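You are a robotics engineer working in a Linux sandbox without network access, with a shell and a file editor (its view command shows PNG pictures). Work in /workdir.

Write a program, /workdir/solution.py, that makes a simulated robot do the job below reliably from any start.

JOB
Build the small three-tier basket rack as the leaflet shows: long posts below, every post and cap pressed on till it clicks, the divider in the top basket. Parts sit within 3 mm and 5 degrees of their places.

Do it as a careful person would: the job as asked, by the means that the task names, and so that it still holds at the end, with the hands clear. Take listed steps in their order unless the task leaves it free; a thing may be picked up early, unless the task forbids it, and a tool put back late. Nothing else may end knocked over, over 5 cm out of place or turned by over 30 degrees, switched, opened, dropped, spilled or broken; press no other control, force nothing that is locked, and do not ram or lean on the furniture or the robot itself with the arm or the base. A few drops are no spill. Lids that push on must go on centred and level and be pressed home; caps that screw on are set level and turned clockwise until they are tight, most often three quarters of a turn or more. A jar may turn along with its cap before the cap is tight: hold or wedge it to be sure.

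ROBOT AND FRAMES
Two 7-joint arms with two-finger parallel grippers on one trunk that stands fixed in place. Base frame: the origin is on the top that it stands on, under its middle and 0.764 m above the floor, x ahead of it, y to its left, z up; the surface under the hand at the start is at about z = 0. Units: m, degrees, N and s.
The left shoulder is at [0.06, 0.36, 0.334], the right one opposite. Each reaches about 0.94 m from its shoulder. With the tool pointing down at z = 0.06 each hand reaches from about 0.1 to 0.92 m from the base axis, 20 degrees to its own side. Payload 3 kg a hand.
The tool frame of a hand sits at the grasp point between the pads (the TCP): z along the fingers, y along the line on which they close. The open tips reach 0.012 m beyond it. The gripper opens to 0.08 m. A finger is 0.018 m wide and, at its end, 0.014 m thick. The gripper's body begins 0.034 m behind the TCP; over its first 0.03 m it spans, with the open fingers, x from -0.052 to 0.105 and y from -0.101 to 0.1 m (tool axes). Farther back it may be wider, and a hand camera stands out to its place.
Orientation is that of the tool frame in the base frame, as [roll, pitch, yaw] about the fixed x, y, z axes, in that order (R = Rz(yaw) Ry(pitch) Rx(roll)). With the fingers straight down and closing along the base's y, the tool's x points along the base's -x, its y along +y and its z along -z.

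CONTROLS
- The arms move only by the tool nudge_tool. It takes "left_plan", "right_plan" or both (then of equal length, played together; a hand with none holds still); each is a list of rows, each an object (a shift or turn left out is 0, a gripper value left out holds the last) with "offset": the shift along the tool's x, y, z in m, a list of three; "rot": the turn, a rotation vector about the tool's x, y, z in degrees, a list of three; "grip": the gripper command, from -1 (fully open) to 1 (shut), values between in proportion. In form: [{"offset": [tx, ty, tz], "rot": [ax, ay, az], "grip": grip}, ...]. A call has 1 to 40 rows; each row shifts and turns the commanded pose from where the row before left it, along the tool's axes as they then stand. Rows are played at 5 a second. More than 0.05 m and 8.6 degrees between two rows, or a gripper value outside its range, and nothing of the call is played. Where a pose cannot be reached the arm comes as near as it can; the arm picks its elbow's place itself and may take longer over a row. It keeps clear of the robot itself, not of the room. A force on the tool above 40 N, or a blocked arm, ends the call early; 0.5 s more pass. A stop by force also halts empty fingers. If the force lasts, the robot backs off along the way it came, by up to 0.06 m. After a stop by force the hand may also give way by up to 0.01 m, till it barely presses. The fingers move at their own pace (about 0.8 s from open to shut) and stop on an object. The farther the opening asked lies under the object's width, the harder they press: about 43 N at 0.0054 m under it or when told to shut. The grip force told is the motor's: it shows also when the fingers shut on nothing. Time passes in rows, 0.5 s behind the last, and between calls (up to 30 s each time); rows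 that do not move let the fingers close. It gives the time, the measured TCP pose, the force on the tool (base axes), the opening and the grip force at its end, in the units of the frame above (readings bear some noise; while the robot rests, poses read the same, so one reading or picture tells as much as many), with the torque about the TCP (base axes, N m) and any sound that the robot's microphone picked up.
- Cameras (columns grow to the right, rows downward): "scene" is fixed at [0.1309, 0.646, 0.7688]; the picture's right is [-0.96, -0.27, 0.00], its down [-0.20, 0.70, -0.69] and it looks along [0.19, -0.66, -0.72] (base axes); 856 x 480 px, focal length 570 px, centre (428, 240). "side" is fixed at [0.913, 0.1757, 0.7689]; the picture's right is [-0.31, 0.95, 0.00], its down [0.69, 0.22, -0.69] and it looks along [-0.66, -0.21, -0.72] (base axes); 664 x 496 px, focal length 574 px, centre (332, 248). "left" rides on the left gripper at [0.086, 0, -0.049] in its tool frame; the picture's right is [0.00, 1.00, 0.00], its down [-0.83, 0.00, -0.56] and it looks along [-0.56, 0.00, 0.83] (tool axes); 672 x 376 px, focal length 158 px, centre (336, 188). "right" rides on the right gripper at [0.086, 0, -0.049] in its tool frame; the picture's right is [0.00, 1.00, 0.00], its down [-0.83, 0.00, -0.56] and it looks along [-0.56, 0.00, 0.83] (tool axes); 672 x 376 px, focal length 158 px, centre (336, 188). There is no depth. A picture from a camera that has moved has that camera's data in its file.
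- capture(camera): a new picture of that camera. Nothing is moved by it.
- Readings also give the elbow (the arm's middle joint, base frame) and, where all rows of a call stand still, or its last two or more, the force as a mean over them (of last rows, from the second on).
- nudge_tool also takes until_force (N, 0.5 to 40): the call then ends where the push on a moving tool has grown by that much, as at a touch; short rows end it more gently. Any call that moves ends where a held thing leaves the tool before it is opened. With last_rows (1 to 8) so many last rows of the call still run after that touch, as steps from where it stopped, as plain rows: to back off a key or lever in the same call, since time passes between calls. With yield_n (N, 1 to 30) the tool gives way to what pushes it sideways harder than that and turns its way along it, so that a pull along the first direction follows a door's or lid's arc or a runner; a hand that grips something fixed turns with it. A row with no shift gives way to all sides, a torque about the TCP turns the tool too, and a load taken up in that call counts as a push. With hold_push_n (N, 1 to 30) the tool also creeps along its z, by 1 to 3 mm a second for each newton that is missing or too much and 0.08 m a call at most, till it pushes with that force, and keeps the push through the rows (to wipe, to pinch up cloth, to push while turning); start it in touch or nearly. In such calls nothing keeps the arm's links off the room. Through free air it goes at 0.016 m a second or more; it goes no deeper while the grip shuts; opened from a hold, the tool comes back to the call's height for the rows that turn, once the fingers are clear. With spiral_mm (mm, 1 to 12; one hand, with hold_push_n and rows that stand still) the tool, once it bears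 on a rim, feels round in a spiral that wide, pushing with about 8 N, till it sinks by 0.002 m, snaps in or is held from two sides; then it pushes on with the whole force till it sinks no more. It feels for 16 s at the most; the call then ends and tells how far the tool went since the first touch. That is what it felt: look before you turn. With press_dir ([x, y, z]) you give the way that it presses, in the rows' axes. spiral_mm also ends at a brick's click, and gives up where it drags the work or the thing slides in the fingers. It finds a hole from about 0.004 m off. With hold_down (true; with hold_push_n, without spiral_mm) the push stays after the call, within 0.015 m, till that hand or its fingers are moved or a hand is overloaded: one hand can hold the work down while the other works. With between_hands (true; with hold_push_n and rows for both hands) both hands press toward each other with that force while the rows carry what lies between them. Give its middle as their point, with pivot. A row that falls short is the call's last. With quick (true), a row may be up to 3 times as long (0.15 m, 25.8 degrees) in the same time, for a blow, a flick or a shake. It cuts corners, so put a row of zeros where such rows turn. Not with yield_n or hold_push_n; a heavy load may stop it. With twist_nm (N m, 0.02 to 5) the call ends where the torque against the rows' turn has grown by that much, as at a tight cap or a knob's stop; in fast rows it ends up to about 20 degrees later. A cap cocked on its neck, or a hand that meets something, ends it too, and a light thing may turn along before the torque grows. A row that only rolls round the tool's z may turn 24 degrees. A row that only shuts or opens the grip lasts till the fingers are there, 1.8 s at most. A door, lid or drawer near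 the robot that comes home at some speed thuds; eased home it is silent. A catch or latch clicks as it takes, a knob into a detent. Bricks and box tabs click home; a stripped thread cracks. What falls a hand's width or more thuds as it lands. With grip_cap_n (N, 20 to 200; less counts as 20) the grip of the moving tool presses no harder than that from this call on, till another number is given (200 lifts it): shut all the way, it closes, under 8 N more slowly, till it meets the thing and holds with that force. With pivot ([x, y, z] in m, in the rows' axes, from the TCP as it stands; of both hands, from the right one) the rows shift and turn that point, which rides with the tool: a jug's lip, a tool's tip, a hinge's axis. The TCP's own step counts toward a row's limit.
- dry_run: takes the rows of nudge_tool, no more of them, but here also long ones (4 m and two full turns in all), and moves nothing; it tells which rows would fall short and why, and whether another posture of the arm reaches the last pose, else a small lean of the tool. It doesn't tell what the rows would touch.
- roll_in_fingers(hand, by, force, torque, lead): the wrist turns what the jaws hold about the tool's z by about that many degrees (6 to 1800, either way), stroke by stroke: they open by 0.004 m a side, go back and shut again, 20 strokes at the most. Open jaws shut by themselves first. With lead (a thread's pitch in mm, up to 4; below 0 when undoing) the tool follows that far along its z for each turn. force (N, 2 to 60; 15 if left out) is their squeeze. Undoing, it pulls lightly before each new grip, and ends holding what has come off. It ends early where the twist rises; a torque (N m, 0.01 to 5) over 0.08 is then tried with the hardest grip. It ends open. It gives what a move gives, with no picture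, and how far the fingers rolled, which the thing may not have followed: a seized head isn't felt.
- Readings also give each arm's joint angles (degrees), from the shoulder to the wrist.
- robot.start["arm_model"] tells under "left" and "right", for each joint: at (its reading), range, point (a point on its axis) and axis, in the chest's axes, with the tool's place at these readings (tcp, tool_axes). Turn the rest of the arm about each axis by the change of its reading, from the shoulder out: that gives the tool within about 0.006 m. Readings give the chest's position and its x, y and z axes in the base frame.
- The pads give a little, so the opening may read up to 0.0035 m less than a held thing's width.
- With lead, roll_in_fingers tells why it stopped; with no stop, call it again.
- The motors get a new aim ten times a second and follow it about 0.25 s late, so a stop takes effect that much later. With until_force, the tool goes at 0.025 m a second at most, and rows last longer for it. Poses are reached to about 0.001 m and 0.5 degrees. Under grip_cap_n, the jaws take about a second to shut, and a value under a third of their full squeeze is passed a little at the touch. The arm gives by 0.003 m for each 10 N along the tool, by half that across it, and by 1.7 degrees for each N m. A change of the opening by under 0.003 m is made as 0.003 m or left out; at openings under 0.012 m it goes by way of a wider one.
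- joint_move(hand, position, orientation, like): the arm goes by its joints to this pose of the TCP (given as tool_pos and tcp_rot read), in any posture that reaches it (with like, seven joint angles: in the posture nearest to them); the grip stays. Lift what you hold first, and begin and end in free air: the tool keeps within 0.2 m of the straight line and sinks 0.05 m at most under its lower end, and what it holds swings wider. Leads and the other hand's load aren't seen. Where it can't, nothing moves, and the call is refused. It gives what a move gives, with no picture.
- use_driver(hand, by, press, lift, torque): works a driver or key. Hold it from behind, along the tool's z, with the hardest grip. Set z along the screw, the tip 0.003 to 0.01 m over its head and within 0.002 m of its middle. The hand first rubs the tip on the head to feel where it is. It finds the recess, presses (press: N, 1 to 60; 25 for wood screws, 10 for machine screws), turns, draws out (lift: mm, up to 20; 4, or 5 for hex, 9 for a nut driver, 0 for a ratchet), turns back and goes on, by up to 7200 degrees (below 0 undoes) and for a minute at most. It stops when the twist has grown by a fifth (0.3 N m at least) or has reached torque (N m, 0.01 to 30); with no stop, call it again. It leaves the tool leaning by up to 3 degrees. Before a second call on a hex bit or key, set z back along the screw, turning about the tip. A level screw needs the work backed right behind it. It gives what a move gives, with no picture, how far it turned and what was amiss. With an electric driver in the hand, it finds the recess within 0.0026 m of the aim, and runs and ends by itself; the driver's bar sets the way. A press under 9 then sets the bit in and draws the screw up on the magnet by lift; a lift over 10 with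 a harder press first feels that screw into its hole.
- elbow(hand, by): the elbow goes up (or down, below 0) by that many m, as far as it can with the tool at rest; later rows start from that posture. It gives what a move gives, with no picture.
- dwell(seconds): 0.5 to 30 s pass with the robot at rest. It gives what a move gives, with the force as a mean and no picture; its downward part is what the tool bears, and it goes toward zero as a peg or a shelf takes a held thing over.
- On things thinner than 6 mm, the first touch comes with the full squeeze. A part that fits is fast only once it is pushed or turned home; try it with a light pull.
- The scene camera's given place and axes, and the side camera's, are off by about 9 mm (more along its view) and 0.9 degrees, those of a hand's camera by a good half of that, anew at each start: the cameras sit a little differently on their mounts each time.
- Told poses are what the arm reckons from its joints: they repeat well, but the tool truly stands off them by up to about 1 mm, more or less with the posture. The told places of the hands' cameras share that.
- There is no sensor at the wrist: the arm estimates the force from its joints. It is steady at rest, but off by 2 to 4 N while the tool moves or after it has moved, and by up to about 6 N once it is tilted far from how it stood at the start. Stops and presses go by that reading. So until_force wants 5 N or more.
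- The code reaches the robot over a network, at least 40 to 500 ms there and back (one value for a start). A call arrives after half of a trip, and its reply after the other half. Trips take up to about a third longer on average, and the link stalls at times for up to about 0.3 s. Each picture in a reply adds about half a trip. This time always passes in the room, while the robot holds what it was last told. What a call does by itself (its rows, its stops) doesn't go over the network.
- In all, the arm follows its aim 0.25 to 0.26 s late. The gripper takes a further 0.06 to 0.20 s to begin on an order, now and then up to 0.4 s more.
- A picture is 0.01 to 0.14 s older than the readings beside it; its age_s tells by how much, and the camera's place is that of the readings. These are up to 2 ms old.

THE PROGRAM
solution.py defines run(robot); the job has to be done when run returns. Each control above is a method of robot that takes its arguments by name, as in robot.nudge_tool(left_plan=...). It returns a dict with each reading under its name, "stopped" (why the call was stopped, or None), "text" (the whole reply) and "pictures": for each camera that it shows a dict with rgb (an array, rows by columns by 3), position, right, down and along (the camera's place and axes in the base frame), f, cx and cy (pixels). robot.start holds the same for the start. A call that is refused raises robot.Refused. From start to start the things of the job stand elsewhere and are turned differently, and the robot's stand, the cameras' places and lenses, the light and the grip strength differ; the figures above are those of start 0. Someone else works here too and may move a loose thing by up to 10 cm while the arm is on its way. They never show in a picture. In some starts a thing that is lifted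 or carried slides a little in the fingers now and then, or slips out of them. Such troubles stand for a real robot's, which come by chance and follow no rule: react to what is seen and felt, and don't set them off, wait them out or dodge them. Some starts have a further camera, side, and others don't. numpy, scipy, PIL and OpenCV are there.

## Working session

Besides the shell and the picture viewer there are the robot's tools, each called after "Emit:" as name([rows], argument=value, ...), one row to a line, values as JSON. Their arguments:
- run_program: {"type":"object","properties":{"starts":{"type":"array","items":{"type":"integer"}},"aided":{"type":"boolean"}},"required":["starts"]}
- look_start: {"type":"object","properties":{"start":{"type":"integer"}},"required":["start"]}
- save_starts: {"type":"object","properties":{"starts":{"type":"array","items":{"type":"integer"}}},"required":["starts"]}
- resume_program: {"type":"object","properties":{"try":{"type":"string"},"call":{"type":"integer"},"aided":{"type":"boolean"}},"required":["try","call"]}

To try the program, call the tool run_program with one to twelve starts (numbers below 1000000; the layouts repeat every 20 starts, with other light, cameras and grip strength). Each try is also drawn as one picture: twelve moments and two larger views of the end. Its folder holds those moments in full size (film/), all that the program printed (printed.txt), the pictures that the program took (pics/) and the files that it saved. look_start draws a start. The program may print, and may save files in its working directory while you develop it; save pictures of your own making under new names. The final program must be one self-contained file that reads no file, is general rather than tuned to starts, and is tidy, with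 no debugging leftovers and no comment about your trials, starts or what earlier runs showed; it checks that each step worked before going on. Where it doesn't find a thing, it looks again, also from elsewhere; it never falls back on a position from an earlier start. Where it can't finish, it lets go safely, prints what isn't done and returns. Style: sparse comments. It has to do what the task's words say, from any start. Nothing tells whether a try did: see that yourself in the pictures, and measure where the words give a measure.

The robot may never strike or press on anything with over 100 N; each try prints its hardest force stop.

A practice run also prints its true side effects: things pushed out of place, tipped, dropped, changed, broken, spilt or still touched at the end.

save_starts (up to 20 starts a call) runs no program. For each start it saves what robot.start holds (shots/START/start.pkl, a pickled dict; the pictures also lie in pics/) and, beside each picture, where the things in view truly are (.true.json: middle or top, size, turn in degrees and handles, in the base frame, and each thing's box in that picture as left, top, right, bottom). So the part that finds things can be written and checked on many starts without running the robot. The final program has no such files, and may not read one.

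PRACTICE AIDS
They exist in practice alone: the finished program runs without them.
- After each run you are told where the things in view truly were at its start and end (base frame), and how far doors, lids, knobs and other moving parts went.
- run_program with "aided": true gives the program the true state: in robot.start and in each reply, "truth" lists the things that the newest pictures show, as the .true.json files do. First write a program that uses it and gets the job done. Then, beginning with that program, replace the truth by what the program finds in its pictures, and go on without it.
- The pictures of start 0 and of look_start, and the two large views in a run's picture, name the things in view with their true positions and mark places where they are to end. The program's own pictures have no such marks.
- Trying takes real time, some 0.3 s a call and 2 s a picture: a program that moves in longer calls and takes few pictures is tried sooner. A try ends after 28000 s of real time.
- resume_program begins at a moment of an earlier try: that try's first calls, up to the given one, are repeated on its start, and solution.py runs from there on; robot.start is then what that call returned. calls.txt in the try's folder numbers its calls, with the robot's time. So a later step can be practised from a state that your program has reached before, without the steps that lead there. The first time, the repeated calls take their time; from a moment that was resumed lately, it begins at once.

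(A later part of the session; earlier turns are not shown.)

Emit:
run_program(starts=[60,61,62,63,64,65,66,67,68,69,70,71], aided=true)

```text
start 60: the program ran to its end; ended at 851 s after 501 calls; force stops 0; side effects: none; picture: runs/023_start60/film.png
truly, at the start (base frame, m): small footed basket middle [0.31, 0.02, 0.041], turned -90.0 degrees; small basket middle [0.41, 0.265, 0.032], turned -90.0 degrees; small basket middle [0.41, -0.225, 0.032], turned -90.0 degrees; basket divider middle [0.45, -0.04, 0.035], turned -90.0 degrees; long post middle [0.26, 0.185, 0.06], turned -90.0 degrees; long post middle [0.26, 0.235, 0.06], turned -90.0 degrees; long post middle [0.26, 0.285, 0.06], turned -90.0 degrees; long post middle [0.26, 0.335, 0.06], turned -90.0 degrees; short post middle [0.26, -0.145, 0.05], turned -90.0 degrees; short post middle [0.26, -0.195, 0.05], turned -90.0 degrees; short post middle [0.26, -0.245, 0.05], turned -90.0 degrees; short post middle [0.26, -0.295, 0.05], turned -90.0 degrees; post cap middle [0.43, -0.087, 0.02], turned 64.0 degrees; post cap middle [0.505, 0.167, 0.02], turned 63.0 degrees; post cap middle [0.479, 0.107, 0.02], turned -170.0 degrees; post cap middle [0.306, 0.217, 0.02], turned -78.0 degrees
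truly, at the end (base frame, m): small footed basket middle [0.31, 0.02, 0.041], turned -90.0 degrees; small basket middle [0.41, 0.265, 0.032], turned -90.0 degrees; small basket middle [0.41, -0.225, 0.032], turned -90.0 degrees; basket divider middle [0.455, -0.04, 0.035], turned -90.0 degrees; long post middle [0.364, -0.067, 0.112], turned 178.0 degrees; long post middle [0.365, 0.107, 0.112], turned -25.0 degrees; long post middle [0.255, 0.107, 0.112], turned 69.0 degrees; long post middle [0.312, 0.175, 0.017], turned -121.0 degrees; short post middle [0.26, -0.145, 0.05], turned -90.0 degrees; short post middle [0.26, -0.195, 0.05], turned -90.0 degrees; short post middle [0.26, -0.245, 0.05], turned -90.0 degrees; short post middle [0.26, -0.295, 0.05], turned -90.0 degrees; post cap middle [0.441, 0.121, 0.02], turned -23.0 degrees; post cap middle [0.505, 0.167, 0.02], turned 63.0 degrees; post cap middle [0.479, 0.107, 0.02], turned -170.0 degrees; post cap middle [0.306, 0.217, 0.02], turned -78.0 degrees
Looking again: right arm: the held thing left the tool.
Looking again: right arm: the held thing left the tool.
Looking again: right arm: the held thing left the tool.
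Looking again: right arm: the held thing left the tool.
Looking again: no long post is within reach.
Looking again: no long post is within reach.
Looking again: no long post is within reach.
Looking again: no long post is within reach.
Looking again: no long post is within reach.
Looking again: no long post is within reach.
Looking again: no long post is within reach.
Looking again: no long post is within reach.
  if not self.play(self.between(self.aim, goal) + [goal], **options):
           ~~~~~~~~~^^^^^^^^^^^^^^^^^^^^^^^^^^^^^^^^^^^^^^^^^^^^^^^^^^
  File "solution.py", line 847, in play
    reply = self.link.call('nudge_tool', **{f'{self.name}_plan': rows}, **options)
  File "solution.py", line 2099, in _dropping
    return _call1(self, control, **k)
  File "solution.py", line 2002, in call
    if r['time'] > _S.get('limit', 2000): raise RuntimeError('development time limit')
                                          ^^^^^^^^^^^^^^^^^^^^^^^^^^^^^^^^^^^^^^^^^^^^
RuntimeError: development time limit

cpu 114 calls 500

start 61: the program ran to its end; ended at 684 s after 460 calls; force stops 0; side effects: none; picture: runs/023_start61/film.png
truly, at the start (base frame, m): small footed basket middle [0.307, -0.055, 0.041], turned -90.0 degrees; small basket middle [0.408, 0.19, 0.032], turned -90.0 degrees; small basket middle [0.399, -0.316, 0.032], turned -125.0 degrees; basket divider middle [0.446, -0.116, 0.035], turned -90.0 degrees; long post middle [0.258, 0.111, 0.06], turned -90.0 degrees; long post middle [0.258, 0.161, 0.06], turned -90.0 degrees; long post middle [0.258, 0.211, 0.06], turned -90.0 degrees; long post middle [0.259, 0.261, 0.06], turned -90.0 degrees; short post middle [0.256, -0.219, 0.05], turned -90.0 degrees; short post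 middle [0.255, -0.269, 0.05], turned -90.0 degrees; short post middle [0.255, -0.319, 0.05], turned -90.0 degrees; short post middle [0.255, -0.369, 0.05], turned -90.0 degrees; post cap middle [0.422, 0.045, 0.02], turned -90.0 degrees; post cap middle [0.467, 0.056, 0.02], turned 171.0 degrees; post cap middle [0.482, -0.066, 0.02], turned -48.0 degrees; post cap middle [0.511, 0.078, 0.02], turned -65.0 degrees
truly, at the end (base frame, m): small footed basket middle [0.238, 0.004, 0.041], turned -88.0 degrees; small basket middle [0.408, 0.19, 0.032], turned -90.0 degrees; small basket middle [0.399, -0.316, 0.032], turned -125.0 degrees; basket divider middle [0.446, -0.116, 0.035], turned -90.0 degrees; long post middle [0.29, 0.093, 0.111], turned 43.0 degrees; long post middle [0.18, 0.09, 0.111], turned -179.0 degrees; long post middle [0.296, -0.081, 0.111], turned -60.0 degrees; long post middle [0.186, -0.084, 0.111], turned -158.0 degrees; short post middle [0.256, -0.219, 0.05], turned -90.0 degrees; short post middle [0.255, -0.269, 0.05], turned -90.0 degrees; short post middle [0.255, -0.319, 0.05], turned -90.0 degrees; short post middle [0.255, -0.369, 0.05], turned -90.0 degrees; post cap middle [0.453, 0.033, 0.02], turned -43.0 degrees; post cap middle [0.298, 0.24, 0.02], turned -89.0 degrees; post cap middle [0.482, -0.066, 0.02], turned -48.0 degrees; post cap middle [0.511, 0.078, 0.02], turned -65.0 degrees
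Looking again: left arm: the held thing left the tool.
Looking again: right arm: the held thing left the tool.
Looking again: right arm: the held thing left the tool.
Looking again: right arm: the held thing left the tool.
n run
    try: experiment(restore(robot, pickle.loads(STATE))) if 'STATE' in globals() else _run(robot)
                                                                                      ~~~~^^^^^^^
  File "solution.py", line 1987, in run
    job.build()
    ~~~~~~~~~^^
  File "solution.py", line 1966, in build
    self.step()
    ~~~~~~~~~^^
  File "solution.py", line 1914, in step
    move = self.choose()
  File "solution.py", line 2150, in _choose2
    if STOP(j): raise RuntimeError('development stop')
                ^^^^^^^^^^^^^^^^^^^^^^^^^^^^^^^^^^^^^^
RuntimeError: development stop

cpu 72 calls 460

start 62: the program ran to its end; ended at 843 s after 496 calls; force stops 0; side effects: none; picture: runs/023_start62/film.png
truly, at the start (base frame, m): small footed basket middle [0.302, 0.02, 0.041], turned -92.0 degrees; small basket middle [0.408, 0.262, 0.032], turned -92.0 degrees; small basket middle [0.436, -0.24, 0.032], turned 11.0 degrees; basket divider middle [0.44, -0.044, 0.035], turned -92.0 degrees; long post middle [0.256, 0.186, 0.06], turned -92.0 degrees; long post middle [0.258, 0.236, 0.06], turned -92.0 degrees; long post middle [0.259, 0.286, 0.06], turned -92.0 degrees; long post middle [0.26, 0.336, 0.06], turned -92.0 degrees; short post middle [0.247, -0.144, 0.05], turned -92.0 degrees; short post middle [0.246, -0.194, 0.05], turned -92.0 degrees; short post middle [0.244, -0.244, 0.05], turned -92.0 degrees; short post middle [0.243, -0.294, 0.05], turned -92.0 degrees; post cap middle [0.296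, 0.181, 0.02], turned -32.0 degrees; post cap middle [0.41, -0.095, 0.02], turned 139.0 degrees; post cap middle [0.414, 0.038, 0.02], turned -11.0 degrees; post cap middle [0.471, -0.103, 0.02], turned -71.0 degrees
truly, at the end (base frame, m): small footed basket middle [0.306, 0.031, 0.041], turned -96.0 degrees; small basket middle [0.438, 0.274, 0.032], turned -92.0 degrees; small basket middle [0.436, -0.24, 0.032], turned 11.0 degrees; basket divider middle [0.44, -0.044, 0.035], turned -92.0 degrees; long post middle [0.371, 0.111, 0.111], turned -6.0 degrees; long post middle [0.351, -0.062, 0.111], turned 26.0 degrees; long post middle [0.261, 0.123, 0.111], turned 158.0 degrees; long post middle [0.242, -0.049, 0.111], turned -127.0 degrees; short post middle [0.247, -0.144, 0.05], turned -92.0 degrees; short post middle [0.246, -0.194, 0.05], turned -92.0 degrees; short post middle [0.244, -0.244, 0.05], turned -92.0 degrees; short post middle [0.243, -0.294, 0.05], turned -92.0 degrees; post cap middle [0.319, 0.201, 0.02], turned -33.0 degrees; post cap middle [0.41, -0.095, 0.02], turned 139.0 degrees; post cap middle [0.46, 0.12, 0.02], turned -31.0 degrees; post cap middle [0.471, -0.103, 0.02], turned -71.0 degrees
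Looking again: right arm: the held thing left the tool.
Looking again: right arm: the held thing left the tool.
Looking again: right arm: the held thing left the tool.
Looking again: right arm: the held thing left the tool.
n run
    try: experiment(restore(robot, pickle.loads(STATE))) if 'STATE' in globals() else _run(robot)
                                                                                      ~~~~^^^^^^^
  File "solution.py", line 1987, in run
    job.build()
    ~~~~~~~~~^^
  File "solution.py", line 1966, in build
    self.step()
    ~~~~~~~~~^^
  File "solution.py", line 1914, in step
    move = self.choose()
  File "solution.py", line 2150, in _choose2
    if STOP(j): raise RuntimeError('development stop')
                ^^^^^^^^^^^^^^^^^^^^^^^^^^^^^^^^^^^^^^
RuntimeError: development stop

cpu 154 calls 493

start 63: the program ran to its end; ended at 852 s after 475 calls; force stops 0; side effects: none; picture: runs/023_start63/film.png
truly, at the start (base frame, m): small footed basket middle [0.31, 0.02, 0.041], turned -90.0 degrees; small basket middle [0.41, 0.265, 0.032], turned -90.0 degrees; small basket middle [0.41, -0.225, 0.032], turned -90.0 degrees; basket divider middle [0.45, -0.04, 0.035], turned -90.0 degrees; long post middle [0.26, 0.185, 0.06], turned -90.0 degrees; long post middle [0.26, 0.235, 0.06], turned -90.0 degrees; long post middle [0.26, 0.285, 0.06], turned -90.0 degrees; long post middle [0.26, 0.335, 0.06], turned -90.0 degrees; short post middle [0.26, -0.145, 0.05], turned -90.0 degrees; short post middle [0.26, -0.195, 0.05], turned -90.0 degrees; short post middle [0.26, -0.245, 0.05], turned -90.0 degrees; short post middle [0.26, -0.295, 0.05], turned -90.0 degrees; post cap middle [0.507, 0.124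, 0.02], turned 12.0 degrees; post cap middle [0.423, -0.068, 0.02], turned 142.0 degrees; post cap middle [0.467, 0.091, 0.02], turned -14.0 degrees; post cap middle [0.468, 0.008, 0.02], turned -126.0 degrees
truly, at the end (base frame, m): small footed basket middle [0.309, 0.02, 0.041], turned -91.0 degrees; small basket middle [0.41, 0.265, 0.032], turned -90.0 degrees; small basket middle [0.41, -0.225, 0.032], turned -90.0 degrees; basket divider middle [0.45, -0.04, 0.035], turned -90.0 degrees; long post middle [0.362, -0.068, 0.112], turned 74.0 degrees; long post middle [0.366, 0.106, 0.112], turned -22.0 degrees; long post middle [0.256, 0.109, 0.112], turned -179.0 degrees; long post middle [0.221, 0.203, 0.017], turned -15.0 degrees; short post middle [0.26, -0.145, 0.05], turned -90.0 degrees; short post middle [0.26, -0.195, 0.05], turned -90.0 degrees; short post middle [0.26, -0.245, 0.05], turned -90.0 degrees; short post middle [0.26, -0.295, 0.05], turned -90.0 degrees; post cap middle [0.507, 0.124, 0.02], turned 12.0 degrees; post cap middle [0.309, -0.284, 0.02], turned 166.0 degrees; post cap middle [0.467, 0.091, 0.02], turned -14.0 degrees; post cap middle [0.44, 0.06, 0.02], turned -126.0 degrees
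Looking again: left arm: the held thing left the tool.
Looking again: right arm: the held thing left the tool.
Looking again: right arm: the held thing left the tool.
Looking again: right arm: the held thing left the tool.
Looking again: no long post is within reach.
Looking again: no long post is within reach.
Looking again: no long post is within reach.
  if not self.play(self.between(self.aim, goal) + [goal], **options):
           ~~~~~~~~~^^^^^^^^^^^^^^^^^^^^^^^^^^^^^^^^^^^^^^^^^^^^^^^^^^
  File "solution.py", line 847, in play
    reply = self.link.call('nudge_tool', **{f'{self.name}_plan': rows}, **options)
  File "solution.py", line 2099, in _dropping
    return _call1(self, control, **k)
  File "solution.py", line 2002, in call
    if r['time'] > _S.get('limit', 2000): raise RuntimeError('development time limit')
                                          ^^^^^^^^^^^^^^^^^^^^^^^^^^^^^^^^^^^^^^^^^^^^
RuntimeError: development time limit

cpu 150 calls 474

start 64: the program ran to its end; ended at 802 s after 444 calls; force stops 0; side effects: none; picture: runs/023_start64/film.png
truly, at the start (base frame, m): small footed basket middle [0.31, 0.02, 0.041], turned -90.0 degrees; small basket middle [0.436, 0.28, 0.032], turned -95.0 degrees; small basket middle [0.41, -0.225, 0.032], turned -90.0 degrees; basket divider middle [0.45, -0.04, 0.035], turned -90.0 degrees; long post middle [0.26, 0.185, 0.06], turned -90.0 degrees; long post middle [0.26, 0.235, 0.06], turned -90.0 degrees; long post middle [0.26, 0.285, 0.06], turned -90.0 degrees; long post middle [0.26, 0.335, 0.06], turned -90.0 degrees; short post middle [0.26, -0.145, 0.05], turned -90.0 degrees; short post middle [0.26, -0.195, 0.05], turned -90.0 degrees; short post middle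 [0.26, -0.245, 0.05], turned -90.0 degrees; short post middle [0.26, -0.295, 0.05], turned -90.0 degrees; post cap middle [0.405, 0.005, 0.02], turned -78.0 degrees; post cap middle [0.51, 0.0, 0.02], turned -150.0 degrees; post cap middle [0.497, 0.141, 0.02], turned -22.0 degrees; post cap middle [0.43, 0.041, 0.02], turned 108.0 degrees
truly, at the end (base frame, m): small footed basket middle [0.309, 0.02, 0.041], turned -91.0 degrees; small basket middle [0.434, 0.279, 0.032], turned -96.0 degrees; small basket middle [0.41, -0.225, 0.032], turned -90.0 degrees; basket divider middle [0.45, -0.04, 0.035], turned -90.0 degrees; long post middle [0.363, -0.068, 0.111], turned 179.0 degrees; long post middle [0.365, 0.106, 0.111], turned -22.0 degrees; long post middle [0.255, 0.108, 0.111], turned 134.0 degrees; long post middle [0.253, -0.066, 0.111], turned 152.0 degrees; short post middle [0.26, -0.145, 0.05], turned -90.0 degrees; short post middle [0.26, -0.195, 0.05], turned -90.0 degrees; short post middle [0.26, -0.245, 0.05], turned -90.0 degrees; short post middle [0.26, -0.295, 0.05], turned -90.0 degrees; post cap middle [0.343, 0.301, 0.02], turned -88.0 degrees; post cap middle [0.322, 0.257, 0.02], turned 14.0 degrees; post cap middle [0.497, 0.141, 0.02], turned -22.0 degrees; post cap middle [0.46, 0.119, 0.02], turned -2.0 degrees
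Looking again: right arm: the held thing left the tool.
Looking again: right arm: the held thing left the tool.
Looking again: right arm: the held thing left the tool.
Looking again: right arm: the held thing left the tool.
n run
    try: experiment(restore(robot, pickle.loads(STATE))) if 'STATE' in globals() else _run(robot)
                                                                                      ~~~~^^^^^^^
  File "solution.py", line 1987, in run
    job.build()
    ~~~~~~~~~^^
  File "solution.py", line 1966, in build
    self.step()
    ~~~~~~~~~^^
  File "solution.py", line 1914, in step
    move = self.choose()
  File "solution.py", line 2150, in _choose2
    if STOP(j): raise RuntimeError('development stop')
                ^^^^^^^^^^^^^^^^^^^^^^^^^^^^^^^^^^^^^^
RuntimeError: development stop

cpu 74 calls 442

start 65: the program ran to its end; ended at 852 s after 442 calls; force stops 0; side effects: none; picture: runs/023_start65/film.png
truly, at the start (base frame, m): small footed basket middle [0.31, 0.02, 0.041], turned -90.0 degrees; small basket middle [0.419, 0.281, 0.032], turned 95.0 degrees; small basket middle [0.41, -0.225, 0.032], turned -90.0 degrees; basket divider middle [0.45, -0.04, 0.035], turned -90.0 degrees; long post middle [0.26, 0.185, 0.06], turned -90.0 degrees; long post middle [0.26, 0.235, 0.06], turned -90.0 degrees; long post middle [0.26, 0.285, 0.06], turned -90.0 degrees; long post middle [0.26, 0.335, 0.06], turned -90.0 degrees; short post middle [0.26, -0.145, 0.05], turned -90.0 degrees; short post middle [0.26, -0.195, 0.05], turned -90.0 degrees; short post middle [0.26, -0.245, 0.05], turned -90.0 degrees; short post middle [0.26, -0.295, 0.05], turned -90.0 degrees; post cap middle [0.311, 0.235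, 0.02], turned 39.0 degrees; post cap middle [0.441, -0.067, 0.02], turned 63.0 degrees; post cap middle [0.471, 0.021, 0.02], turned 8.0 degrees; post cap middle [0.425, 0.016, 0.02], turned 135.0 degrees
truly, at the end (base frame, m): small footed basket middle [0.309, 0.092, 0.041], turned -78.0 degrees; small basket middle [0.419, 0.281, 0.032], turned 95.0 degrees; small basket middle [0.41, -0.225, 0.032], turned -90.0 degrees; basket divider middle [0.45, -0.04, 0.035], turned -90.0 degrees; long post middle [0.38, 0.018, 0.112], turned -125.0 degrees; long post middle [0.344, 0.188, 0.112], turned -18.0 degrees; long post middle [0.273, -0.004, 0.112], turned -154.0 degrees; long post middle [0.387, 0.5, 0.008], turned -139.0 degrees; short post middle [0.26, -0.145, 0.05], turned -90.0 degrees; short post middle [0.26, -0.195, 0.05], turned -90.0 degrees; short post middle [0.26, -0.245, 0.05], turned -90.0 degrees; short post middle [0.26, -0.295, 0.05], turned -90.0 degrees; post cap middle [0.311, 0.235, 0.02], turned 39.0 degrees; post cap middle [0.46, 0.059, 0.02], turned -17.0 degrees; post cap middle [0.48, 0.1, 0.02], turned -42.0 degrees; post cap middle [0.441, 0.12, 0.02], turned 26.0 degrees
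Looking again: right arm: the held thing left the tool.
Looking again: right arm: the held thing left the tool.
Looking again: the rack is no longer where it was.
Looking again: right arm: the held thing left the tool.
Looking again: right arm: the held thing left the tool.
  if not self.play(self.between(self.aim, goal) + [goal], **options):
           ~~~~~~~~~^^^^^^^^^^^^^^^^^^^^^^^^^^^^^^^^^^^^^^^^^^^^^^^^^^
  File "solution.py", line 847, in play
    reply = self.link.call('nudge_tool', **{f'{self.name}_plan': rows}, **options)
  File "solution.py", line 2099, in _dropping
    return _call1(self, control, **k)
  File "solution.py", line 2002, in call
    if r['time'] > _S.get('limit', 2000): raise RuntimeError('development time limit')
                                          ^^^^^^^^^^^^^^^^^^^^^^^^^^^^^^^^^^^^^^^^^^^^
RuntimeError: development time limit

cpu 109 calls 440

start 66: the program ran to its end; ended at 743 s after 488 calls; force stops 0; side effects: none; picture: runs/023_start66/film.png
truly, at the start (base frame, m): small footed basket middle [0.31, 0.02, 0.041], turned -90.0 degrees; small basket middle [0.41, 0.265, 0.032], turned -90.0 degrees; small basket middle [0.41, -0.225, 0.032], turned -90.0 degrees; basket divider middle [0.45, -0.04, 0.035], turned -90.0 degrees; long post middle [0.26, 0.185, 0.06], turned -90.0 degrees; long post middle [0.26, 0.235, 0.06], turned -90.0 degrees; long post middle [0.26, 0.285, 0.06], turned -90.0 degrees; long post middle [0.26, 0.335, 0.06], turned -90.0 degrees; short post middle [0.26, -0.145, 0.05], turned -90.0 degrees; short post middle [0.26, -0.195, 0.05], turned -90.0 degrees; short post middle [0.26, -0.245, 0.05], turned -90.0 degrees; short post middle [0.26, -0.295, 0.05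], turned -90.0 degrees; post cap middle [0.407, 0.025, 0.02], turned 58.0 degrees; post cap middle [0.476, -0.073, 0.02], turned -106.0 degrees; post cap middle [0.513, 0.177, 0.02], turned -164.0 degrees; post cap middle [0.494, 0.03, 0.02], turned 109.0 degrees
truly, at the end (base frame, m): small footed basket middle [0.31, 0.02, 0.041], turned -91.0 degrees; small basket middle [0.415, 0.26, 0.032], turned -90.0 degrees; small basket middle [0.41, -0.225, 0.032], turned -90.0 degrees; basket divider middle [0.45, -0.04, 0.035], turned -90.0 degrees; long post middle [0.363, -0.067, 0.111], turned -78.0 degrees; long post middle [0.366, 0.107, 0.111], turned -51.0 degrees; long post middle [0.256, 0.108, 0.111], turned -80.0 degrees; long post middle [0.253, -0.066, 0.111], turned -171.0 degrees; short post middle [0.26, -0.145, 0.05], turned -90.0 degrees; short post middle [0.26, -0.195, 0.05], turned -90.0 degrees; short post middle [0.26, -0.245, 0.05], turned -90.0 degrees; short post middle [0.26, -0.295, 0.05], turned -90.0 degrees; post cap middle [0.479, 0.101, 0.02], turned -151.0 degrees; post cap middle [0.476, -0.073, 0.02], turned -106.0 degrees; post cap middle [0.513, 0.177, 0.02], turned -164.0 degrees; post cap middle [0.441, 0.121, 0.02], turned -110.0 degrees
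Looking again: right arm: the held thing left the tool.
Looking again: right arm: the held thing left the tool.
Looking again: right arm: the held thing left the tool.
Looking again: right arm: the held thing left the tool.
n run
    try: experiment(restore(robot, pickle.loads(STATE))) if 'STATE' in globals() else _run(robot)
                                                                                      ~~~~^^^^^^^
  File "solution.py", line 1987, in run
    job.build()
    ~~~~~~~~~^^
  File "solution.py", line 1966, in build
    self.step()
    ~~~~~~~~~^^
  File "solution.py", line 1914, in step
    move = self.choose()
  File "solution.py", line 2150, in _choose2
    if STOP(j): raise RuntimeError('development stop')
                ^^^^^^^^^^^^^^^^^^^^^^^^^^^^^^^^^^^^^^
RuntimeError: development stop

cpu 85 calls 486

start 67: the program ran to its end; ended at 850 s after 466 calls; force stops 0; side effects: none; picture: runs/023_start67/film.png
truly, at the start (base frame, m): small footed basket middle [0.306, -0.061, 0.041], turned -90.0 degrees; small basket middle [0.404, 0.184, 0.032], turned -90.0 degrees; small basket middle [0.408, -0.305, 0.032], turned -90.0 degrees; basket divider middle [0.446, -0.12, 0.035], turned -90.0 degrees; long post middle [0.254, 0.103, 0.06], turned -90.0 degrees; long post middle [0.254, 0.153, 0.06], turned -90.0 degrees; long post middle [0.253, 0.203, 0.06], turned -90.0 degrees; long post middle [0.253, 0.253, 0.06], turned -90.0 degrees; short post middle [0.257, -0.227, 0.05], turned -90.0 degrees; short post middle [0.258, -0.277, 0.05], turned -90.0 degrees; short post middle [0.258, -0.327, 0.05], turned -90.0 degrees; short post middle [0.258, -0.377, 0.05], turned -90.0 degrees; post cap middle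 [0.433, 0.023, 0.02], turned 144.0 degrees; post cap middle [0.296, -0.232, 0.02], turned 119.0 degrees; post cap middle [0.401, -0.078, 0.02], turned 133.0 degrees; post cap middle [0.45, -0.147, 0.02], turned -135.0 degrees
truly, at the end (base frame, m): small footed basket middle [0.318, -0.054, 0.041], turned -89.0 degrees; small basket middle [0.395, 0.18, 0.032], turned -94.0 degrees; small basket middle [0.408, -0.305, 0.032], turned -90.0 degrees; basket divider middle [0.446, -0.12, 0.035], turned -90.0 degrees; long post middle [0.372, 0.034, 0.112], turned 32.0 degrees; long post middle [0.262, 0.033, 0.112], turned 29.0 degrees; long post middle [0.374, -0.14, 0.112], turned -154.0 degrees; long post middle [0.253, 0.253, 0.06], turned -90.0 degrees; short post middle [0.257, -0.227, 0.05], turned -90.0 degrees; short post middle [0.258, -0.277, 0.05], turned -90.0 degrees; short post middle [0.258, -0.327, 0.05], turned -90.0 degrees; short post middle [0.258, -0.377, 0.05], turned -90.0 degrees; post cap middle [0.433, 0.023, 0.02], turned 144.0 degrees; post cap middle [0.459, -0.018, 0.02], turned -34.0 degrees; post cap middle [0.48, 0.02, 0.02], turned -26.0 degrees; post cap middle [0.48, 0.06, 0.02], turned 130.0 degrees
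Looking again: left arm: the held thing left the tool.
Looking again: right arm: the held thing left the tool.
Looking again: right arm: the held thing left the tool.
s in np.arange(1, n + 1) / n], **options)
           ~~~~~~~~~^^^^^^^^^^^^^^^^^^^^^^^^^^^^^^^^^^^^^^^^^^^^^^^^^^^^^^^^^^^^^^^^^^^^^^^^^^^^^^
  File "solution.py", line 847, in play
    reply = self.link.call('nudge_tool', **{f'{self.name}_plan': rows}, **options)
  File "solution.py", line 2099, in _dropping
    return _call1(self, control, **k)
  File "solution.py", line 2002, in call
    if r['time'] > _S.get('limit', 2000): raise RuntimeError('development time limit')
                                          ^^^^^^^^^^^^^^^^^^^^^^^^^^^^^^^^^^^^^^^^^^^^
RuntimeError: development time limit

cpu 183 calls 466

start 68: the program ran to its end; ended at 855 s after 373 calls; force stops 0; side effects: rack knob2 is still touched; picture: runs/023_start68/film.png
truly, at the start (base frame, m): small footed basket middle [0.31, 0.02, 0.041], turned -90.0 degrees; small basket middle [0.41, 0.265, 0.032], turned -90.0 degrees; small basket middle [0.41, -0.225, 0.032], turned -90.0 degrees; basket divider middle [0.45, -0.04, 0.035], turned -90.0 degrees; long post middle [0.26, 0.185, 0.06], turned -90.0 degrees; long post middle [0.26, 0.235, 0.06], turned -90.0 degrees; long post middle [0.26, 0.285, 0.06], turned -90.0 degrees; long post middle [0.26, 0.335, 0.06], turned -90.0 degrees; short post middle [0.26, -0.145, 0.05], turned -90.0 degrees; short post middle [0.26, -0.195, 0.05], turned -90.0 degrees; short post middle [0.26, -0.245, 0.05], turned -90.0 degrees; short post middle [0.26, -0.295, 0.05], turned -90.0 degrees; post cap middle [0.421, 0.01, 0.02], turned -173.0 degrees; post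 cap middle [0.413, -0.086, 0.02], turned 104.0 degrees; post cap middle [0.472, 0.047, 0.02], turned 26.0 degrees; post cap middle [0.489, -0.092, 0.02], turned 108.0 degrees
truly, at the end (base frame, m): small footed basket middle [0.252, -0.03, 0.041], turned -91.0 degrees; small basket middle [0.41, 0.265, 0.032], turned -90.0 degrees; small basket middle [0.41, -0.225, 0.032], turned -90.0 degrees; basket divider middle [0.45, -0.04, 0.035], turned -90.0 degrees; long post middle [0.305, -0.117, 0.112], turned -112.0 degrees; long post middle [0.308, 0.056, 0.112], turned -20.0 degrees; long post middle [0.26, 0.285, 0.06], turned -90.0 degrees; long post middle [0.26, 0.335, 0.06], turned -90.0 degrees; short post middle [0.26, -0.145, 0.05], turned -90.0 degrees; short post middle [0.26, -0.195, 0.05], turned -90.0 degrees; short post middle [0.26, -0.245, 0.05], turned -90.0 degrees; short post middle [0.26, -0.295, 0.05], turned -90.0 degrees; post cap middle [0.2, 0.14, 0.02], turned -163.0 degrees; post cap middle [0.479, 0.121, 0.02], turned -26.0 degrees; post cap middle [0.421, 0.118, 0.138], turned 5.0 degrees; post cap middle [0.489, -0.092, 0.02], turned 108.0 degrees
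Looking again: right arm: the held thing left the tool.
Looking again: right arm: the held thing left the tool.
  if not self.play(self.between(self.aim, goal) + [goal], **options):
           ~~~~~~~~~^^^^^^^^^^^^^^^^^^^^^^^^^^^^^^^^^^^^^^^^^^^^^^^^^^
  File "solution.py", line 847, in play
    reply = self.link.call('nudge_tool', **{f'{self.name}_plan': rows}, **options)
  File "solution.py", line 2099, in _dropping
    return _call1(self, control, **k)
  File "solution.py", line 2002, in call
    if r['time'] > _S.get('limit', 2000): raise RuntimeError('development time limit')
                                          ^^^^^^^^^^^^^^^^^^^^^^^^^^^^^^^^^^^^^^^^^^^^
RuntimeError: development time limit

cpu 176 calls 373

start 69: the program ran to its end; ended at 690 s after 394 calls; force stops 0; side effects: none; picture: runs/023_start69/film.png
truly, at the start (base frame, m): small footed basket middle [0.31, 0.02, 0.041], turned -90.0 degrees; small basket middle [0.41, 0.265, 0.032], turned -90.0 degrees; small basket middle [0.422, -0.245, 0.032], turned 12.0 degrees; basket divider middle [0.45, -0.04, 0.035], turned -90.0 degrees; long post middle [0.26, 0.185, 0.06], turned -90.0 degrees; long post middle [0.26, 0.235, 0.06], turned -90.0 degrees; long post middle [0.26, 0.285, 0.06], turned -90.0 degrees; long post middle [0.26, 0.335, 0.06], turned -90.0 degrees; short post middle [0.26, -0.145, 0.05], turned -90.0 degrees; short post middle [0.26, -0.195, 0.05], turned -90.0 degrees; short post middle [0.26, -0.245, 0.05], turned -90.0 degrees; short post middle [0.26, -0.295, 0.05], turned -90.0 degrees; post cap middle [0.439, -0.079, 0.02], turned -120.0 degrees; post cap middle [0.333, -0.106, 0.02], turned 122.0 degrees; post cap middle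 [0.449, 0.103, 0.02], turned 158.0 degrees; post cap middle [0.3, 0.179, 0.02], turned 54.0 degrees
truly, at the end (base frame, m): small footed basket middle [0.311, 0.02, 0.041], turned -90.0 degrees; small basket middle [0.41, 0.265, 0.032], turned -90.0 degrees; small basket middle [0.422, -0.245, 0.032], turned 12.0 degrees; basket divider middle [0.45, -0.04, 0.035], turned -90.0 degrees; long post middle [0.366, -0.067, 0.111], turned -58.0 degrees; long post middle [0.365, 0.107, 0.111], turned -14.0 degrees; long post middle [0.255, 0.107, 0.111], turned -174.0 degrees; long post middle [0.256, -0.067, 0.111], turned -170.0 degrees; short post middle [0.26, -0.145, 0.05], turned -90.0 degrees; short post middle [0.26, -0.195, 0.05], turned -90.0 degrees; short post middle [0.26, -0.245, 0.05], turned -90.0 degrees; short post middle [0.26, -0.295, 0.05], turned -90.0 degrees; post cap middle [0.439, -0.079, 0.02], turned -120.0 degrees; post cap middle [0.384, -0.124, 0.02], turned 53.0 degrees; post cap middle [0.449, 0.103, 0.02], turned 158.0 degrees; post cap middle [0.3, 0.179, 0.02], turned 54.0 degrees
Looking again: left arm: the held thing left the tool.
Looking again: right arm: the held thing left the tool.
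Looking again: right arm: the held thing left the tool.
Looking again: right arm: the held thing left the tool.
n run
    try: experiment(restore(robot, pickle.loads(STATE))) if 'STATE' in globals() else _run(robot)
                                                                                      ~~~~^^^^^^^
  File "solution.py", line 1987, in run
    job.build()
    ~~~~~~~~~^^
  File "solution.py", line 1966, in build
    self.step()
    ~~~~~~~~~^^
  File "solution.py", line 1914, in step
    move = self.choose()
  File "solution.py", line 2150, in _choose2
    if STOP(j): raise RuntimeError('development stop')
                ^^^^^^^^^^^^^^^^^^^^^^^^^^^^^^^^^^^^^^
RuntimeError: development stop

cpu 101 calls 392

start 70: the program ran to its end; ended at 850 s after 485 calls; force stops 0; side effects: none; picture: runs/023_start70/film.png
truly, at the start (base frame, m): small footed basket middle [0.31, 0.02, 0.041], turned -90.0 degrees; small basket middle [0.41, 0.265, 0.032], turned -90.0 degrees; small basket middle [0.406, -0.21, 0.032], turned 81.0 degrees; basket divider middle [0.45, -0.04, 0.035], turned -90.0 degrees; long post middle [0.26, 0.185, 0.06], turned -90.0 degrees; long post middle [0.26, 0.235, 0.06], turned -90.0 degrees; long post middle [0.26, 0.285, 0.06], turned -90.0 degrees; long post middle [0.26, 0.335, 0.06], turned -90.0 degrees; short post middle [0.26, -0.145, 0.05], turned -90.0 degrees; short post middle [0.26, -0.195, 0.05], turned -90.0 degrees; short post middle [0.26, -0.245, 0.05], turned -90.0 degrees; short post middle [0.26, -0.295, 0.05], turned -90.0 degrees; post cap middle [0.316, 0.186, 0.02], turned 22.0 degrees; post cap middle [0.43, 0.027, 0.02], turned -103.0 degrees; post cap middle [0.509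, 0.216, 0.02], turned -29.0 degrees; post cap middle [0.472, 0.101, 0.02], turned -141.0 degrees
truly, at the end (base frame, m): small footed basket middle [0.31, 0.02, 0.041], turned -90.0 degrees; small basket middle [0.41, 0.265, 0.032], turned -90.0 degrees; small basket middle [0.406, -0.21, 0.032], turned 81.0 degrees; basket divider middle [0.45, -0.04, 0.035], turned -90.0 degrees; long post middle [0.3, 0.086, 0.069], turned -100.0 degrees; long post middle [0.365, -0.067, 0.112], turned -125.0 degrees; long post middle [0.365, 0.107, 0.112], turned -19.0 degrees; long post middle [0.254, 0.107, 0.112], turned 168.0 degrees; short post middle [0.26, -0.145, 0.05], turned -90.0 degrees; short post middle [0.26, -0.195, 0.05], turned -90.0 degrees; short post middle [0.26, -0.245, 0.05], turned -90.0 degrees; short post middle [0.26, -0.295, 0.05], turned -90.0 degrees; post cap middle [0.201, 0.198, 0.02], turned -73.0 degrees; post cap middle [0.46, 0.059, 0.02], turned -84.0 degrees; post cap middle [0.509, 0.216, 0.02], turned -29.0 degrees; post cap middle [0.472, 0.101, 0.02], turned -141.0 degrees
Looking again: left arm: the held thing left the tool.
Looking again: right arm: the held thing left the tool.
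Looking again: right arm: the held thing left the tool.
Looking again: right arm: the held thing left the tool.
Looking again: no long post is within reach.
Looking again: no long post is within reach.
Looking again: no long post is within reach.
Looking again: no long post is within reach.
Looking again: no long post is within reach.
Looking again: no long post is within reach.
Looking again: no long post is within reach.
Looking again: no long post is within reach.
  if not self.play(self.between(self.aim, goal) + [goal], **options):
           ~~~~~~~~~^^^^^^^^^^^^^^^^^^^^^^^^^^^^^^^^^^^^^^^^^^^^^^^^^^
  File "solution.py", line 847, in play
    reply = self.link.call('nudge_tool', **{f'{self.name}_plan': rows}, **options)
  File "solution.py", line 2099, in _dropping
    return _call1(self, control, **k)
  File "solution.py", line 2002, in call
    if r['time'] > _S.get('limit', 2000): raise RuntimeError('development time limit')
                                          ^^^^^^^^^^^^^^^^^^^^^^^^^^^^^^^^^^^^^^^^^^^^
RuntimeError: development time limit

cpu 172 calls 481

start 71: the program ran to its end; ended at 852 s after 428 calls; force stops 0; side effects: none; picture: runs/023_start71/film.png
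truly, at the start (base frame, m): small footed basket middle [0.312, 0.027, 0.041], turned -90.0 degrees; small basket middle [0.419, 0.304, 0.032], turned 2.0 degrees; small basket middle [0.411, -0.218, 0.032], turned -90.0 degrees; basket divider middle [0.452, -0.033, 0.035], turned -90.0 degrees; long post middle [0.262, 0.193, 0.06], turned -90.0 degrees; long post middle [0.263, 0.243, 0.06], turned -90.0 degrees; long post middle [0.263, 0.293, 0.06], turned -90.0 degrees; long post middle [0.263, 0.343, 0.06], turned -90.0 degrees; short post middle [0.261, -0.137, 0.05], turned -90.0 degrees; short post middle [0.261, -0.187, 0.05], turned -90.0 degrees; short post middle [0.261, -0.237, 0.05], turned -90.0 degrees; short post middle [0.261, -0.287, 0.05], turned -90.0 degrees; post cap middle [0.307, -0.114, 0.02], turned -85.0 degrees; post cap middle [0.412, 0.041, 0.02], turned -104.0 degrees; post cap middle [0.46, -0.071, 0.02], turned -137.0 degrees; post cap middle [0.476, 0.094, 0.02], turned 136.0 degrees
truly, at the end (base frame, m): small footed basket middle [0.314, 0.025, 0.041], turned -90.0 degrees; small basket middle [0.419, 0.304, 0.032], turned 2.0 degrees; small basket middle [0.411, -0.218, 0.032], turned -90.0 degrees; basket divider middle [0.452, -0.033, 0.035], turned -90.0 degrees; long post middle [0.292, 0.0, 0.025], turned 177.0 degrees; long post middle [0.369, -0.062, 0.112], turned -70.0 degrees; long post middle [0.263, 0.293, 0.06], turned -90.0 degrees; long post middle [0.263, 0.343, 0.06], turned -90.0 degrees; short post middle [0.261, -0.137, 0.05], turned -90.0 degrees; short post middle [0.261, -0.187, 0.05], turned -90.0 degrees; short post middle [0.261, -0.237, 0.05], turned -90.0 degrees; short post middle [0.261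, -0.287, 0.05], turned -90.0 degrees; post cap middle [0.439, 0.2, 0.02], turned -85.0 degrees; post cap middle [0.436, 0.111, 0.02], turned -166.0 degrees; post cap middle [0.46, -0.071, 0.02], turned -137.0 degrees; post cap middle [0.476, 0.094, 0.02], turned 136.0 degrees
Looking again: left arm: the held thing left the tool.
Looking again: right arm: the held thing left the tool.
  if not self.play(self.between(self.aim, goal) + [goal], **options):
           ~~~~~~~~~^^^^^^^^^^^^^^^^^^^^^^^^^^^^^^^^^^^^^^^^^^^^^^^^^^
  File "solution.py", line 847, in play
    reply = self.link.call('nudge_tool', **{f'{self.name}_plan': rows}, **options)
  File "solution.py", line 2099, in _dropping
    return _call1(self, control, **k)
  File "solution.py", line 2002, in call
    if r['time'] > _S.get('limit', 2000): raise RuntimeError('development time limit')
                                          ^^^^^^^^^^^^^^^^^^^^^^^^^^^^^^^^^^^^^^^^^^^^
RuntimeError: development time limit

cpu 235 calls 428
```

```bash
cd /workdir; python3 lg.py 023 60 63 65 70 71 | cut -c1-420
```

```text
== 023_start60
upd missing [] 
#98 take cap R c1.4 put_down  INJECT cap 
#110 TROUBLE in put_down: right arm: the held thing left the tool upd missing []  lies [('cap', [392, -48, 20], 0)] 
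#118 take cap L c3.2 put_down s 
#148 take long post R c2.1  INJECT long post 
#171 TROUBLE in mount: right arm: the held thing left the tool  adopt long post apart 141.5 [-60.6 128.9 -33.4  48.5 -81.4] upd missing []  lies [('long post', [283, 15, 26], 90)] 
#185 take long post R c7.1 s  gripped 14.8 as [-10.   -0.2   5.2  73.3  68.4  71.2] put_down s[-2.2, -0.1, -3.2, 0.0, -4.0, 0.1] upd missing []  lies [('long post', [437, 41, 16], 90)] 
#218 take long post R c9.2 s[-2.1, -0.3, -1.3, -0.0, 0.3, 0.4]  gripped 14.4 as [-76.6  -0.3   9.   15.9  89.4  16.4] s s ok 
#251 take long post R c2.2 s s s ok 
#287 take long post R c2.7  INJECT long post *thud 
#300 TROUBLE in mount: right arm: the held thing left the tool upd missing []  lies [('long post', [255, 167, 60], 0)] 
#313 take long post R c1.6 s s s ok 
#339 take long post R c3.2  INJECT long post *thud 
#354 TROUBLE in mount: right arm: the held thing left the tool upd missing []  lies [('long post', [312, 175, 17], 90)]  lies [('long post', [312, 175, 17], 90)]  lies [('long post', [312, 176, 16], 90)]  lies [('long post', [312, 175, 17], 90)]  lies [('long post', [312, 176, 17], 90)]  lies [('long post', [312, 176, 17], 90)]  lies [('long post', [312, 175, 17], 90)]  lies [('long post', [312, 175, 17], 90)] 
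Traceback (most recent call last): 
RuntimeError: development time limit
end ['  #498 t848 r2']
== 023_start63
upd missing [] 
#102 take cap L c4.0 put_down  INJECT cap *thud 
#124 TROUBLE in put_down: left arm: the held thing left the tool upd missing []  lies [('cap', [490, -92, 19], 90)] 
#136 take cap R c10.1 s[3.4, 0.1, 1.9, -0.0, 1.6, -0.0]  gripped 21.5 as [ -6.6   0.1  11.7 128.9   1.  124.8] put_down s[-4.2, -1.0, -1.8, 0.0, -0.6, 0.2] upd missing []  lies [('cap', [438, 140, 19], 90)] 
#180 take cap R c1.5 put_down s 
#201 take long post R c1.7  INJECT long post 
#215 TROUBLE in mount: right arm: the held thing left the tool  adopt long post apart 138.5 [-89.   87.4 -34.7  90.1  25.5] upd missing []  lies [('cap', [439, 140, 19], 90), ('long post', [313, -14, 26], 90)] 
#228 take cap L c3.5 s[-0.5, 0.2, 1.3, -0.1, -4.1, 0.1]  gripped 16.9 as [   6.2    0.2   19.8   -7.5 -123.7    4.2] put_down s[0.9, -0.0, -0.9, 0.1, 4.5, -0.1] upd missing []  lies [('long post', [313, -13, 26], 90), ('cap', [309, -282, 21], 0)] 
#276 take long post R c8.5 s  gripped 14.6 as [-75.4   0.3   6.1  12.2  90.3  11.6] s[1.6, 0.0, 0.2, -0.0, -0.5, -0.0] s ok 
#316 take long post R c2.2 s s s ok 
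#346 take long post R c2.7  INJECT long post *thud 
#357 TROUBLE in mount: right arm: the held thing left the tool upd missing []  lies [('cap', [308, -283, 21], 0), ('long post', [260, 286, 61], 0)] 
#374 take long post R c2.7 s[-1.6, 0.9, 0.7, -0.5, -1.3, 0.0] s s ok 
#402 take long post R c3.2  INJECT long post *thud 
#415 TROUBLE in mount: right arm: the held thing left the tool upd missing []  lies [('cap', [308, -282, 21], 0), ('long post', [221, 204, 18], 90)]  lies [('cap', [308, -282, 21], 0), ('long post', [221, 204, 18], 90)]  lies [('cap', [308, -283, 21], 0), ('long post', [221, 204, 18], 90)] 
Traceback (most recent call last): 
RuntimeError: development time limit
end ['  #473 t848 r4']
== 023_start65
upd missing [] 
#99 take cap R c0.8 put_down  INJECT cap 
#109 TROUBLE in put_down: right arm: the held thing left the tool upd missing []  lies [('cap', [470, 22, 21], 0)] 
#121 take cap R c0.8 put_down s 
#142 take cap R c1.8 put_down s 
#165 take cap L c3.1 put_down s 
#199 take long post R c2.1  INJECT long post *thud 
#219 TROUBLE in mount: right arm: the held thing left the tool  adopt long post apart 155.7 [-101.1  113.3  -34.3  -89.5   90.2] upd missing []  lies [('long post', [300, 10, 27], 90)] 
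#229 take long post R c7.4 s[3.8, 0.2, 0.3, 0.0, 0.1, -0.0]  gripped 14.8 as [-71.7   0.2   5.7 100.9  41.4 101.2] s 
#247 TROUBLE in mount: the rack is no longer where it was s[-0.5, -0.2, 3.4, 0.0, 1.8, 0.5] s s  lies [('long post', [348, -82, 252], 88)] s s ok 
#287 take long post R c2.3 s s s ok  shift by [15.6 88.6  0. ]  FORCED 
#315 shift footed basket [290.8   4.6  43.1] left cost 1.1 yaw -7 
#349 take long post R c2.6  INJECT long post 
#369 TROUBLE in mount: right arm: the held thing left the tool upd missing []  lies [('long post', [260, 286, 61], 0)] 
#388 take long post R c2.2 s s s s ok 
#417 take long post R c2.3  INJECT long post *thud 
#427 TROUBLE in mount: right arm: the held thing left the tool 
Traceback (most recent call last): 
RuntimeError: development time limit
end ['  #438 t848 r2']
== 023_start70
upd missing [] 
#98 take cap L c1.6 put_down  INJECT cap *thud 
#120 TROUBLE in put_down: left arm: the held thing left the tool upd missing []  lies [('cap', [433, 72, 21], 0)] 
#131 take cap R c1.2 put_down s 
#159 take long post R c1.7  INJECT long post *thud 
#175 TROUBLE in mount: right arm: the held thing left the tool  adopt long post apart 175.8 [ -64.8  153.2   35.4 -152.1   96.1] upd missing []  lies [('long post', [300, 87, 45], 180)] 
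#190 take cap R c4.6 put_down s 
#214 take long post R c2.1 s s ok 
#235 take long post R c2.5  INJECT long post *thud 
#246 TROUBLE in mount: right arm: the held thing left the tool upd missing []  lies [('long post', [300, 87, 44], 180), ('long post', [316, 187, 61], 0)] 
#263 take long post R c1.5 s s s ok 
#298 take long post R c2.9  INJECT long post *thud 
#310 TROUBLE in mount: right arm: the held thing left the tool upd missing []  lies [('long post', [300, 87, 44], 180), ('long post', [260, 336, 60], 0)] 
#327 take long post R c2.9 s s s ok  lies [('long post', [300, 86, 44], 180)]  lies [('long post', [300, 86, 44], 180)]  lies [('long post', [300, 87, 44], 180)]  lies [('long post', [300, 87, 44], 180)]  lies [('long post', [300, 86, 44], 180)]  lies [('long post', [300, 87, 44], 180)]  lies [('long post', [300, 86, 44], 180)] 
Traceback (most recent call last): 
RuntimeError: development time limit
end ['  #480 t848 r9']
== 023_start71
upd missing [] 
#99 take cap L c1.8 put_down  INJECT cap *thud 
#124 TROUBLE in put_down: left arm: the held thing left the tool upd missing []  lies [('cap', [437, 112, 21], 0)] 
#135 take cap L c4.5 put_down s 
#160 take long post R c2.1  INJECT long post *thud 
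#184 TROUBLE in mount: right arm: the held thing left the tool  adopt long post apart 138.3 [-79.8 113.5 -33.9  88.3 -20.2] upd missing []  lies [('cap', [437, 111, 21], 0), ('long post', [285, 3, 27], 90)] 
#194 roll long post [284.8   2.6  27.3] left cost 0.4 yaw -165 pi  adopt long post apart 138.5 [-79.7 113.8 -33.9  87.4 -23.5] upd missing []  lies [('cap', [437, 112, 21], 0), ('long post', [286, 3, 26], 90)] 
#220 roll long post [285.6   3.2  26.1] left cost 0.5 yaw -165 pi  adopt long post apart 138.4 [-81.4 114.1 -33.9  48.6  97.2] upd missing []  lies [('cap', [437, 111, 21], 0), ('long post', [284, 3, 26], 90)] 
#237 roll long post [283.9   3.2  25.8] left cost 0.5 yaw -165 pi  adopt long post apart 138.3 [-79.4 114.  -33.7  71.2  68.6] upd missing []  lies [('cap', [437, 111, 21], 0), ('long post', [286, 3, 26], 90)] 
#254 roll long post [285.9   2.9  26.4] left cost 0.5 yaw -165 pi  adopt long post apart 138.2 [-80.6 114.2 -33.9  84.8  37.7] upd missing []  lies [('cap', [437, 111, 21], 0), ('long post', [285, 3, 26], 90)] 
#271 roll long post [284.6   3.2  26.1] left cost 0.5 yaw -165 pi  adopt long post apart 138.3 [-79.6 114.  -33.8  85.1 -32.4] upd missing []  lies [('cap', [437, 111, 21], 0), ('long post', [286, 3, 26], 90)] 
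#288 roll long post [285.5   2.8  26.2] left cost 0.5 yaw -165 pi  adopt long post apart 138.9 [-76.3 113.9 -33.9  86.9 -25. ] upd missing []  lies [('cap', [437, 111, 21], 0), ('long post', [289, 2, 26], 90)] 
#305 roll long post [289.    2.1  26.2] left cost 0.3 yaw -90 pit  adopt long post apart 139.0 [-77.3 113.8 -34.   50.7 -90. ] upd missing []  lies [('cap', [437, 111, 21], 0), ('long post', [288, 2, 26], 90)] 
#323 roll long post [288.1   2.   25.7] left cost 0.4 yaw -90 pit  adopt long post apart 139.0 [-77.3 113.9 -34.1  55.4  90.3] upd missing []  lies [('cap', [437, 111, 21], 0), ('long post', [288, 2, 26], 90)] 
#341 roll long post [288.4   1.7  26. ] left cost 0.4 yaw -90 pit  adopt long post apart 139.6 [-74.4 113.3 -33.9  64.2 -74.5] upd missing []  lies [('cap', [437, 111, 21], 0), ('long post', [291, 1, 26], 90)] 
#359 roll long post [291.3   0.9  26.1] left cost 0.2 yaw -90 pit  adopt long post apart 139.6 [-74.2 113.6 -34.3  79.1  53.7] upd missing []  lies [('cap', [437, 111, 22], 0), ('long post', [292, 1, 26], 90)] 
#377 take long post R c2.5 s s ok 
#413 roll long post [291.5   0.7  25.9] right cost 0.8 yaw 90 pit 
Traceback (most recent call last): 
RuntimeError: development time limit
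end ['  #427 t850 r9']
```

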